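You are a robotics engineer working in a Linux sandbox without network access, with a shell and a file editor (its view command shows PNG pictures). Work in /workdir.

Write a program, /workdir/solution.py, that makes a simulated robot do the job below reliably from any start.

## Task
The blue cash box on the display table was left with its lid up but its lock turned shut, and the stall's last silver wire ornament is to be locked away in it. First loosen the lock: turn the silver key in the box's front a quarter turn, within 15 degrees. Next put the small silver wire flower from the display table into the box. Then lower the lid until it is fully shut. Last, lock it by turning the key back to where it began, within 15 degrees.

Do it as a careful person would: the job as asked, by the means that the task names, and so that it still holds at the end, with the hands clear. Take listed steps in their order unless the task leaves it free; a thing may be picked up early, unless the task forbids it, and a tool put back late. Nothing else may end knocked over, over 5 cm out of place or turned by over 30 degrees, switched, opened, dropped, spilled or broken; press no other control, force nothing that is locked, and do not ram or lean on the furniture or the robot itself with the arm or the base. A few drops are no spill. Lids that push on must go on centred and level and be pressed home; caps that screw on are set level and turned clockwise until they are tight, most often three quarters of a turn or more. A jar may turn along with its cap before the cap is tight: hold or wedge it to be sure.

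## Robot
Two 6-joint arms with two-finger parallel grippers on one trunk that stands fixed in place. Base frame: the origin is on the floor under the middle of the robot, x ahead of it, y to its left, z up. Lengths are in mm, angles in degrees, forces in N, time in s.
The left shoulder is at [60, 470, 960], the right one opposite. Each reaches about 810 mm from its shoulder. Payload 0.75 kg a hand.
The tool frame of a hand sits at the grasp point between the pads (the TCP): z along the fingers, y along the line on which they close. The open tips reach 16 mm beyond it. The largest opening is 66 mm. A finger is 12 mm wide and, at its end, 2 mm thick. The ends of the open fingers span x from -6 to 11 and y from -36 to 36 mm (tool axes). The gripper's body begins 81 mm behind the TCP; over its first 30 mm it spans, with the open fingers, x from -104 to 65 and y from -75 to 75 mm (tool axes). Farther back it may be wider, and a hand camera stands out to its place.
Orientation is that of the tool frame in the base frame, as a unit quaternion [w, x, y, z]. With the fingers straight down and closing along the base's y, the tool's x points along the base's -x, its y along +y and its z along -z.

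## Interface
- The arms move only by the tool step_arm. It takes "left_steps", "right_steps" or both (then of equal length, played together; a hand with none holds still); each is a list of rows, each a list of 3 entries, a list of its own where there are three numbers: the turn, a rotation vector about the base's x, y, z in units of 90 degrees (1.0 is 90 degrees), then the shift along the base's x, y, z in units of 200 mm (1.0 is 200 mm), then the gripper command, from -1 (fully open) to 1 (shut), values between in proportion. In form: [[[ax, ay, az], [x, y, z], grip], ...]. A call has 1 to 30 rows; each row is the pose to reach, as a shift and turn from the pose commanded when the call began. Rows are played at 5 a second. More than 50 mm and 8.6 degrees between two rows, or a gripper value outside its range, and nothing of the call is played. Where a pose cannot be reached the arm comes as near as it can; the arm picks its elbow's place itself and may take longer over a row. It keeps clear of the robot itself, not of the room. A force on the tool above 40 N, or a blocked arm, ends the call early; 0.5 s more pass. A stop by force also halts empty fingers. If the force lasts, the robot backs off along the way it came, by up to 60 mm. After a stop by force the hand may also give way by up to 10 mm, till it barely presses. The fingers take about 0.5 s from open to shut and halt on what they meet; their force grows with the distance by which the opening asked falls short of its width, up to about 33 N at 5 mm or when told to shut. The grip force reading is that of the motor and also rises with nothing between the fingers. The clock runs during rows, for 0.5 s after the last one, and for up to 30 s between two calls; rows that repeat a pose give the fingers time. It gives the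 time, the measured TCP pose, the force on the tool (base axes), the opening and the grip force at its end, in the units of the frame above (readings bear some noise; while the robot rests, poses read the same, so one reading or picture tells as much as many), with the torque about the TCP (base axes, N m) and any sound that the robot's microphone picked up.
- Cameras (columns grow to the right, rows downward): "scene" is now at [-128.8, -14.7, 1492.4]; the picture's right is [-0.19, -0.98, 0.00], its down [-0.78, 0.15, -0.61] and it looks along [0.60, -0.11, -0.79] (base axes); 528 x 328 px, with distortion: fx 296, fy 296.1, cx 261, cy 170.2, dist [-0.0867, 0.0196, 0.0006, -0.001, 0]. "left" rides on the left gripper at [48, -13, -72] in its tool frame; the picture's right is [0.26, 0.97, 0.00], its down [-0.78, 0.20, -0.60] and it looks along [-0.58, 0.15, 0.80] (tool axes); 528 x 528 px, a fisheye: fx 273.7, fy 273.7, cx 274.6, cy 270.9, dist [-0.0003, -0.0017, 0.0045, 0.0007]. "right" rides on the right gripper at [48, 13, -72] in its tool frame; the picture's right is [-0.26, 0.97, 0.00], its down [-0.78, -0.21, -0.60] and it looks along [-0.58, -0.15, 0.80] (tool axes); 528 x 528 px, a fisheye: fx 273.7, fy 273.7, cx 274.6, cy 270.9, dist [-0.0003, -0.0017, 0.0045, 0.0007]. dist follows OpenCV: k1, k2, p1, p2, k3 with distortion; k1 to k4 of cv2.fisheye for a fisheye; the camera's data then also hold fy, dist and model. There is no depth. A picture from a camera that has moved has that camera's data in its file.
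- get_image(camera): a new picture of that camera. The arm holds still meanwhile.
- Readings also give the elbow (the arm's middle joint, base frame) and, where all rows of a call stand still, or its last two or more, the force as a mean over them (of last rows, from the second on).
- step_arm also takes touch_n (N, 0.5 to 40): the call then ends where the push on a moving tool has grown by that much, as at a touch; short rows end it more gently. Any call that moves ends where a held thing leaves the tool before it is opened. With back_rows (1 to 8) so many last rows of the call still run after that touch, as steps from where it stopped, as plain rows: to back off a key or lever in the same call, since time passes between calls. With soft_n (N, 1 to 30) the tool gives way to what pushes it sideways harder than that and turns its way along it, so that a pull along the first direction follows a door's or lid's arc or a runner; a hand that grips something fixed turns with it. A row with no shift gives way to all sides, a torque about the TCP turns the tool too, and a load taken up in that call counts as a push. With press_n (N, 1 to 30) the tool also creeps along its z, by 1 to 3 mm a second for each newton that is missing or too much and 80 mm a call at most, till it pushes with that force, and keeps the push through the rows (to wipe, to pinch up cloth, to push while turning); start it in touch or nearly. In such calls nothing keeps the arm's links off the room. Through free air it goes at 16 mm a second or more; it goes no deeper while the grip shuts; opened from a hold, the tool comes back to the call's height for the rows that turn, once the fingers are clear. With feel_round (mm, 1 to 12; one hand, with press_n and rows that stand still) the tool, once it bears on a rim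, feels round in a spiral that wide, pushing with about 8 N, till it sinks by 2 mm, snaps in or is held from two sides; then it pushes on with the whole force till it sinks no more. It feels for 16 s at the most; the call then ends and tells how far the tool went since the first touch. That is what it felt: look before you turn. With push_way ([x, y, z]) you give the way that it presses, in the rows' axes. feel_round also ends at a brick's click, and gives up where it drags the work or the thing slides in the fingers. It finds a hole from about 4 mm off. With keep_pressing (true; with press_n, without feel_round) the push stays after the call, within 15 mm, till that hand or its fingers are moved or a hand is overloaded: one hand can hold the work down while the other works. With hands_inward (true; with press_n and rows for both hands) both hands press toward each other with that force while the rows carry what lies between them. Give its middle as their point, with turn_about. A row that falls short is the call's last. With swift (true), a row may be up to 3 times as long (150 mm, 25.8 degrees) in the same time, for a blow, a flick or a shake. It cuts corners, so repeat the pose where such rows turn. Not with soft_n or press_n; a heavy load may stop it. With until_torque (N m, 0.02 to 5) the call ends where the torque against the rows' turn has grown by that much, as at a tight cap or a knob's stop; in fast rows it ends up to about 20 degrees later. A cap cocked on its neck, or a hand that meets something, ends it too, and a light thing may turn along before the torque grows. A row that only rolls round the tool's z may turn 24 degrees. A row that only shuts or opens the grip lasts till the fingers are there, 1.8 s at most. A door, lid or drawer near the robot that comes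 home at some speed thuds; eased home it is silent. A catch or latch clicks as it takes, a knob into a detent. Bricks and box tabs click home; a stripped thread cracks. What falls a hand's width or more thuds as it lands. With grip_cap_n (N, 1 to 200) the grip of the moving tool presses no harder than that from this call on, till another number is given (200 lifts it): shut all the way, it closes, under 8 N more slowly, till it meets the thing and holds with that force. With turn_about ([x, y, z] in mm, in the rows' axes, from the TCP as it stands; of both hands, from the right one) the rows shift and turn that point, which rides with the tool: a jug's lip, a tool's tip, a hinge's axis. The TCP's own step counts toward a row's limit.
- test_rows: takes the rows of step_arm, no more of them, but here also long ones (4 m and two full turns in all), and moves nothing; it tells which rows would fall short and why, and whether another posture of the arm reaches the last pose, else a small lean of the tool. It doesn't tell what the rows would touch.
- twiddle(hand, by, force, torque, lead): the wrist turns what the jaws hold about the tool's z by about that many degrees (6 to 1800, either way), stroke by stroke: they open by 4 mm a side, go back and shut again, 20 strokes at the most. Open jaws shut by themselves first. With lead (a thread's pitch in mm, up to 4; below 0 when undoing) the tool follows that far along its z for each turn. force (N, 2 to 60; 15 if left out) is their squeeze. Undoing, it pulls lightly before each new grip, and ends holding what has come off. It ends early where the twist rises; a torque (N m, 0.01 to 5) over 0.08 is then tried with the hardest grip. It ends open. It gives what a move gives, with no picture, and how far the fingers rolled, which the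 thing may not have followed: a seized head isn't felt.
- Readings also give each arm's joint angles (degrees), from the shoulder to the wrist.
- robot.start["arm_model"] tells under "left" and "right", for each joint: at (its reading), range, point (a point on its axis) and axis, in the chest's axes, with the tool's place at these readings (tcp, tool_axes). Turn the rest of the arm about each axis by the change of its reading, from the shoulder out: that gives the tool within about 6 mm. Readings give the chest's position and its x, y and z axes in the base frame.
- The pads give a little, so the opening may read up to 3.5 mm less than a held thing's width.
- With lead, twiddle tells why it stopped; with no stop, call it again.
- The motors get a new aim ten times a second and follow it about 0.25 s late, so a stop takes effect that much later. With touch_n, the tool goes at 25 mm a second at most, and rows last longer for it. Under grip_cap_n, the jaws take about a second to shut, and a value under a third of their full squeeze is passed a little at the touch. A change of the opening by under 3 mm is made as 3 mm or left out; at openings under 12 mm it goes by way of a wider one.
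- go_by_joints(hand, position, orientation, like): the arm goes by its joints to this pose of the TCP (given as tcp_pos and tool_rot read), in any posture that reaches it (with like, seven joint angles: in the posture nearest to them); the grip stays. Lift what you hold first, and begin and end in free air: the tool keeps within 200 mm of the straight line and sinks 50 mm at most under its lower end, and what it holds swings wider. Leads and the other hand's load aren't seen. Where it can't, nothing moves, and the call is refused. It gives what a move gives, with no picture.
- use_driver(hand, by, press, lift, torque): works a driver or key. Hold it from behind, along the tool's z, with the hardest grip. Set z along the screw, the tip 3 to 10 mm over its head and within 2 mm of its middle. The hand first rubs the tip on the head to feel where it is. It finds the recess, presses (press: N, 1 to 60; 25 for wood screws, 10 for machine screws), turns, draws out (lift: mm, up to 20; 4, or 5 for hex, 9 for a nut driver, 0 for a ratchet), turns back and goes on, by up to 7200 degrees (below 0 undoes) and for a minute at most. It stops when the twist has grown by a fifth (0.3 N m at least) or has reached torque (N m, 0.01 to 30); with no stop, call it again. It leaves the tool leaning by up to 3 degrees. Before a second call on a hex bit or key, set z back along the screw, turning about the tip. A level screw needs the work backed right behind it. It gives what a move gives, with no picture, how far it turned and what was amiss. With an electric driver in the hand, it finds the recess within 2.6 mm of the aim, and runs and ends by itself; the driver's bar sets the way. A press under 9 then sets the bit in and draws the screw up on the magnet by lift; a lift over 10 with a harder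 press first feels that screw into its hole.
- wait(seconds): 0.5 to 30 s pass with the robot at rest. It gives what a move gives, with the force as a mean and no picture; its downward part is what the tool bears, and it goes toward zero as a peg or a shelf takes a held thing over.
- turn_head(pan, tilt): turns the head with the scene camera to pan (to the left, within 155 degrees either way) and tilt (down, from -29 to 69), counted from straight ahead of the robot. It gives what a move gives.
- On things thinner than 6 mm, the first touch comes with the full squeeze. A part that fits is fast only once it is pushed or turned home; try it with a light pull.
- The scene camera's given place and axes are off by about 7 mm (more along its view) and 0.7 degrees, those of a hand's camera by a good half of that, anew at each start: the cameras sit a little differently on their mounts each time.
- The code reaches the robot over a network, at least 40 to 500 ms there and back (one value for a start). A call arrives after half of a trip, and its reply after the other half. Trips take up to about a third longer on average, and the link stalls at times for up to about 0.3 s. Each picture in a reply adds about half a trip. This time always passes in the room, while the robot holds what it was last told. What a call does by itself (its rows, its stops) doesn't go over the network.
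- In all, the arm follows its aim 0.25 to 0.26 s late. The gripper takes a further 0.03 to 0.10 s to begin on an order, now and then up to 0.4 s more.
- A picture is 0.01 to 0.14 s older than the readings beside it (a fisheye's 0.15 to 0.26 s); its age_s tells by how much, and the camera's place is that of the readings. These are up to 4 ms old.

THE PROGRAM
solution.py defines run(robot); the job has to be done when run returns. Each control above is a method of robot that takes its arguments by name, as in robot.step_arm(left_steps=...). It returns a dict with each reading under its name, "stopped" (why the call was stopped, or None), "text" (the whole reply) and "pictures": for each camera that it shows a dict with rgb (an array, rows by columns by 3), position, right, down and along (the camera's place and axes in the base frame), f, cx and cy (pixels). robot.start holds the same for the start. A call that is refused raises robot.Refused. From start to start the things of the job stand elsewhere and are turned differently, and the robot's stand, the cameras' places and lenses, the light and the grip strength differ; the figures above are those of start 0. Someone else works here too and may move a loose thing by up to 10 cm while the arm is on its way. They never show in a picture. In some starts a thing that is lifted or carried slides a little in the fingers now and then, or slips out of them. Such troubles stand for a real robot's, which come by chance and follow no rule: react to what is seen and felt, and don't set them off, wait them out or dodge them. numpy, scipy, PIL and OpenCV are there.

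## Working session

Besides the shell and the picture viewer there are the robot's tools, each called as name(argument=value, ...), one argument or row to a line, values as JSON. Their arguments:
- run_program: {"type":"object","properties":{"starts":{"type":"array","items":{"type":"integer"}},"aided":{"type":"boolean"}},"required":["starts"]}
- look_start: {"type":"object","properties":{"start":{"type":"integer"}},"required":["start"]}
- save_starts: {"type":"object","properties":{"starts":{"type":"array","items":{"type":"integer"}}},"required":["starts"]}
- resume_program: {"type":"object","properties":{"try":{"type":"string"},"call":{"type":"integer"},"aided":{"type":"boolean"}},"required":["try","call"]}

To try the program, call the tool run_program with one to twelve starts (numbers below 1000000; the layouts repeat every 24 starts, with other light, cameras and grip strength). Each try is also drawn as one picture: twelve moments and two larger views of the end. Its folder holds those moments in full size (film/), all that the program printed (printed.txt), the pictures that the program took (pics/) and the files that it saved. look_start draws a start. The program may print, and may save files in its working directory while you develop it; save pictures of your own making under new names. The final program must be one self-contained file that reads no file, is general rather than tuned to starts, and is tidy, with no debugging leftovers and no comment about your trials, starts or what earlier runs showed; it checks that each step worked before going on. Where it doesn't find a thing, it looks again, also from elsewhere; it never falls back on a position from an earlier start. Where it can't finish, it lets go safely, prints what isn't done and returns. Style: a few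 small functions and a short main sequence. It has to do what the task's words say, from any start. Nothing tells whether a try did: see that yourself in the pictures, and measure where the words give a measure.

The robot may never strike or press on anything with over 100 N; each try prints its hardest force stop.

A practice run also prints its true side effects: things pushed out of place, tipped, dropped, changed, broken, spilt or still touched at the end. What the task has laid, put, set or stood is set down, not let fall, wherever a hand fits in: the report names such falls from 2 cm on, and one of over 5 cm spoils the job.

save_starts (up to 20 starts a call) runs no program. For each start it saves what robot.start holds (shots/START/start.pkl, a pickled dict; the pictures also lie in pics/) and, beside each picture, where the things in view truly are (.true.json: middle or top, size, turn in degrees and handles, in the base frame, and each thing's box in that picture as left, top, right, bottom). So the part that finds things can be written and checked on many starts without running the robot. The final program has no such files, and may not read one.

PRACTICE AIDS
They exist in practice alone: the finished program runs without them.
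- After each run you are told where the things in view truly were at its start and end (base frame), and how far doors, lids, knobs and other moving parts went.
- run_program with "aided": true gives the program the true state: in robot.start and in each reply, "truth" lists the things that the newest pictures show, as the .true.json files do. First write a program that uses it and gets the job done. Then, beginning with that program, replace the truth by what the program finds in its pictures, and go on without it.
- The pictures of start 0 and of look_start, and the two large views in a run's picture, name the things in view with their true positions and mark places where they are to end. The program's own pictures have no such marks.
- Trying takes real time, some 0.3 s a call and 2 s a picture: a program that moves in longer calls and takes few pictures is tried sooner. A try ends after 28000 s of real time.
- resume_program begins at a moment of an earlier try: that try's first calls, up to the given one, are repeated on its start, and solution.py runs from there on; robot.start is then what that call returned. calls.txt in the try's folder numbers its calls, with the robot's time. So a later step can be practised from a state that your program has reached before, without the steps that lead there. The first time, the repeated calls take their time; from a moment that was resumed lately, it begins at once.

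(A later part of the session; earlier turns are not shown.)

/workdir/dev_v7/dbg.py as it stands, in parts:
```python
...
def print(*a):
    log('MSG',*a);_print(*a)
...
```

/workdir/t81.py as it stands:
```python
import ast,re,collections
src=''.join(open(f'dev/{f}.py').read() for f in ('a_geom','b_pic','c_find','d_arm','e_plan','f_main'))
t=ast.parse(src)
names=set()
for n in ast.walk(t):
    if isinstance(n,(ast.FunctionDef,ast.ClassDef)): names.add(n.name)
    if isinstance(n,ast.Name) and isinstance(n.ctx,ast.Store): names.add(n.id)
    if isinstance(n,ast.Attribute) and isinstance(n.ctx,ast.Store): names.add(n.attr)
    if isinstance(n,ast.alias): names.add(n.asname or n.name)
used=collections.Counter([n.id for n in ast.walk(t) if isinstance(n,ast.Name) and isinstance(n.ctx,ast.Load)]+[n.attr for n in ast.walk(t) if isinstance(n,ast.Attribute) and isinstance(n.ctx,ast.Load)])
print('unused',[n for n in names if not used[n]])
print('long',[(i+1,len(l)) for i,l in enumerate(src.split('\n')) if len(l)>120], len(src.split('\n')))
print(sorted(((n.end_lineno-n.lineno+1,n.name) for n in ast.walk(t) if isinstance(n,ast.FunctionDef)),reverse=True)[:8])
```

View /workdir/view/a.png

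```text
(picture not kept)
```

```bash
cd /workdir && cmp solution.py solution_v7.py && cmp solution.py runs/051_start1078/solution.py && cmp solution.py runs/050_start1056/solution.py && echo "same as tested"; python -c "import solution" && python t81.py; grep -n -E "open\(|pickle|truth|DBG|start[0-9]|trial" solution.py; grep -n "^import\|^from" solution.py; cat runs/05[01]_*/printed.txt | sort | uniq -c; ls runs | tail -3
```

```text
same as tested
unused ['run', '_', '__init__']
long [] 1318
[(24, 'find_mount'), (23, 'turn_key'), (23, '__init__'), (22, 'plan_release'), (21, 'stow_flower'), (21, 'plan_aside'), (20, 'lower_lid'), (19, 'survey')]
7:from contextlib import suppress
8:from itertools import product
10:import cv2
11:import numpy as np
12:from scipy import ndimage
13:from scipy.optimize import differential_evolution, least_squares
14:from scipy.spatial.transform import Rotation
      4 Putting the flower in: the flower is not in the box yet
      3 Putting the flower in: the flower is not where it was
      3 Unlocking the box: the box has been moved
      1 Unlocking the box: the key has not turned all the way
051_start1076
051_start1077
051_start1078
```

View /workdir/runs/051_start1078/film.png

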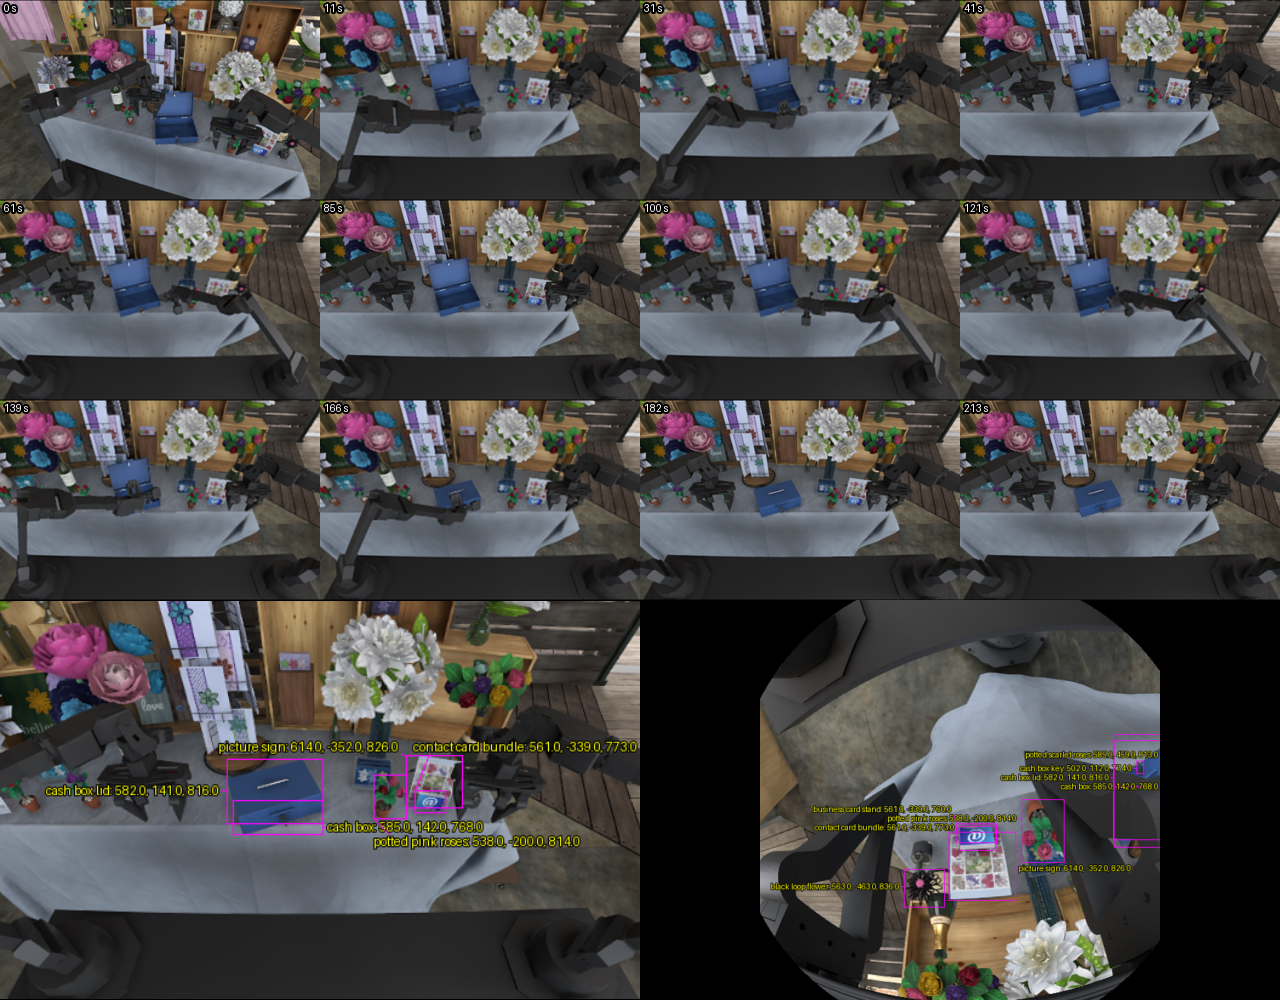

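```bash
cd /workdir && cmp solution.py solution_v7.py && echo "same as tested build" && python3 -B -c "import solution; print('run defined:', callable(solution.run))" && wc -l solution.py
```

```text
same as tested build
run defined: True
1317 solution.py
```

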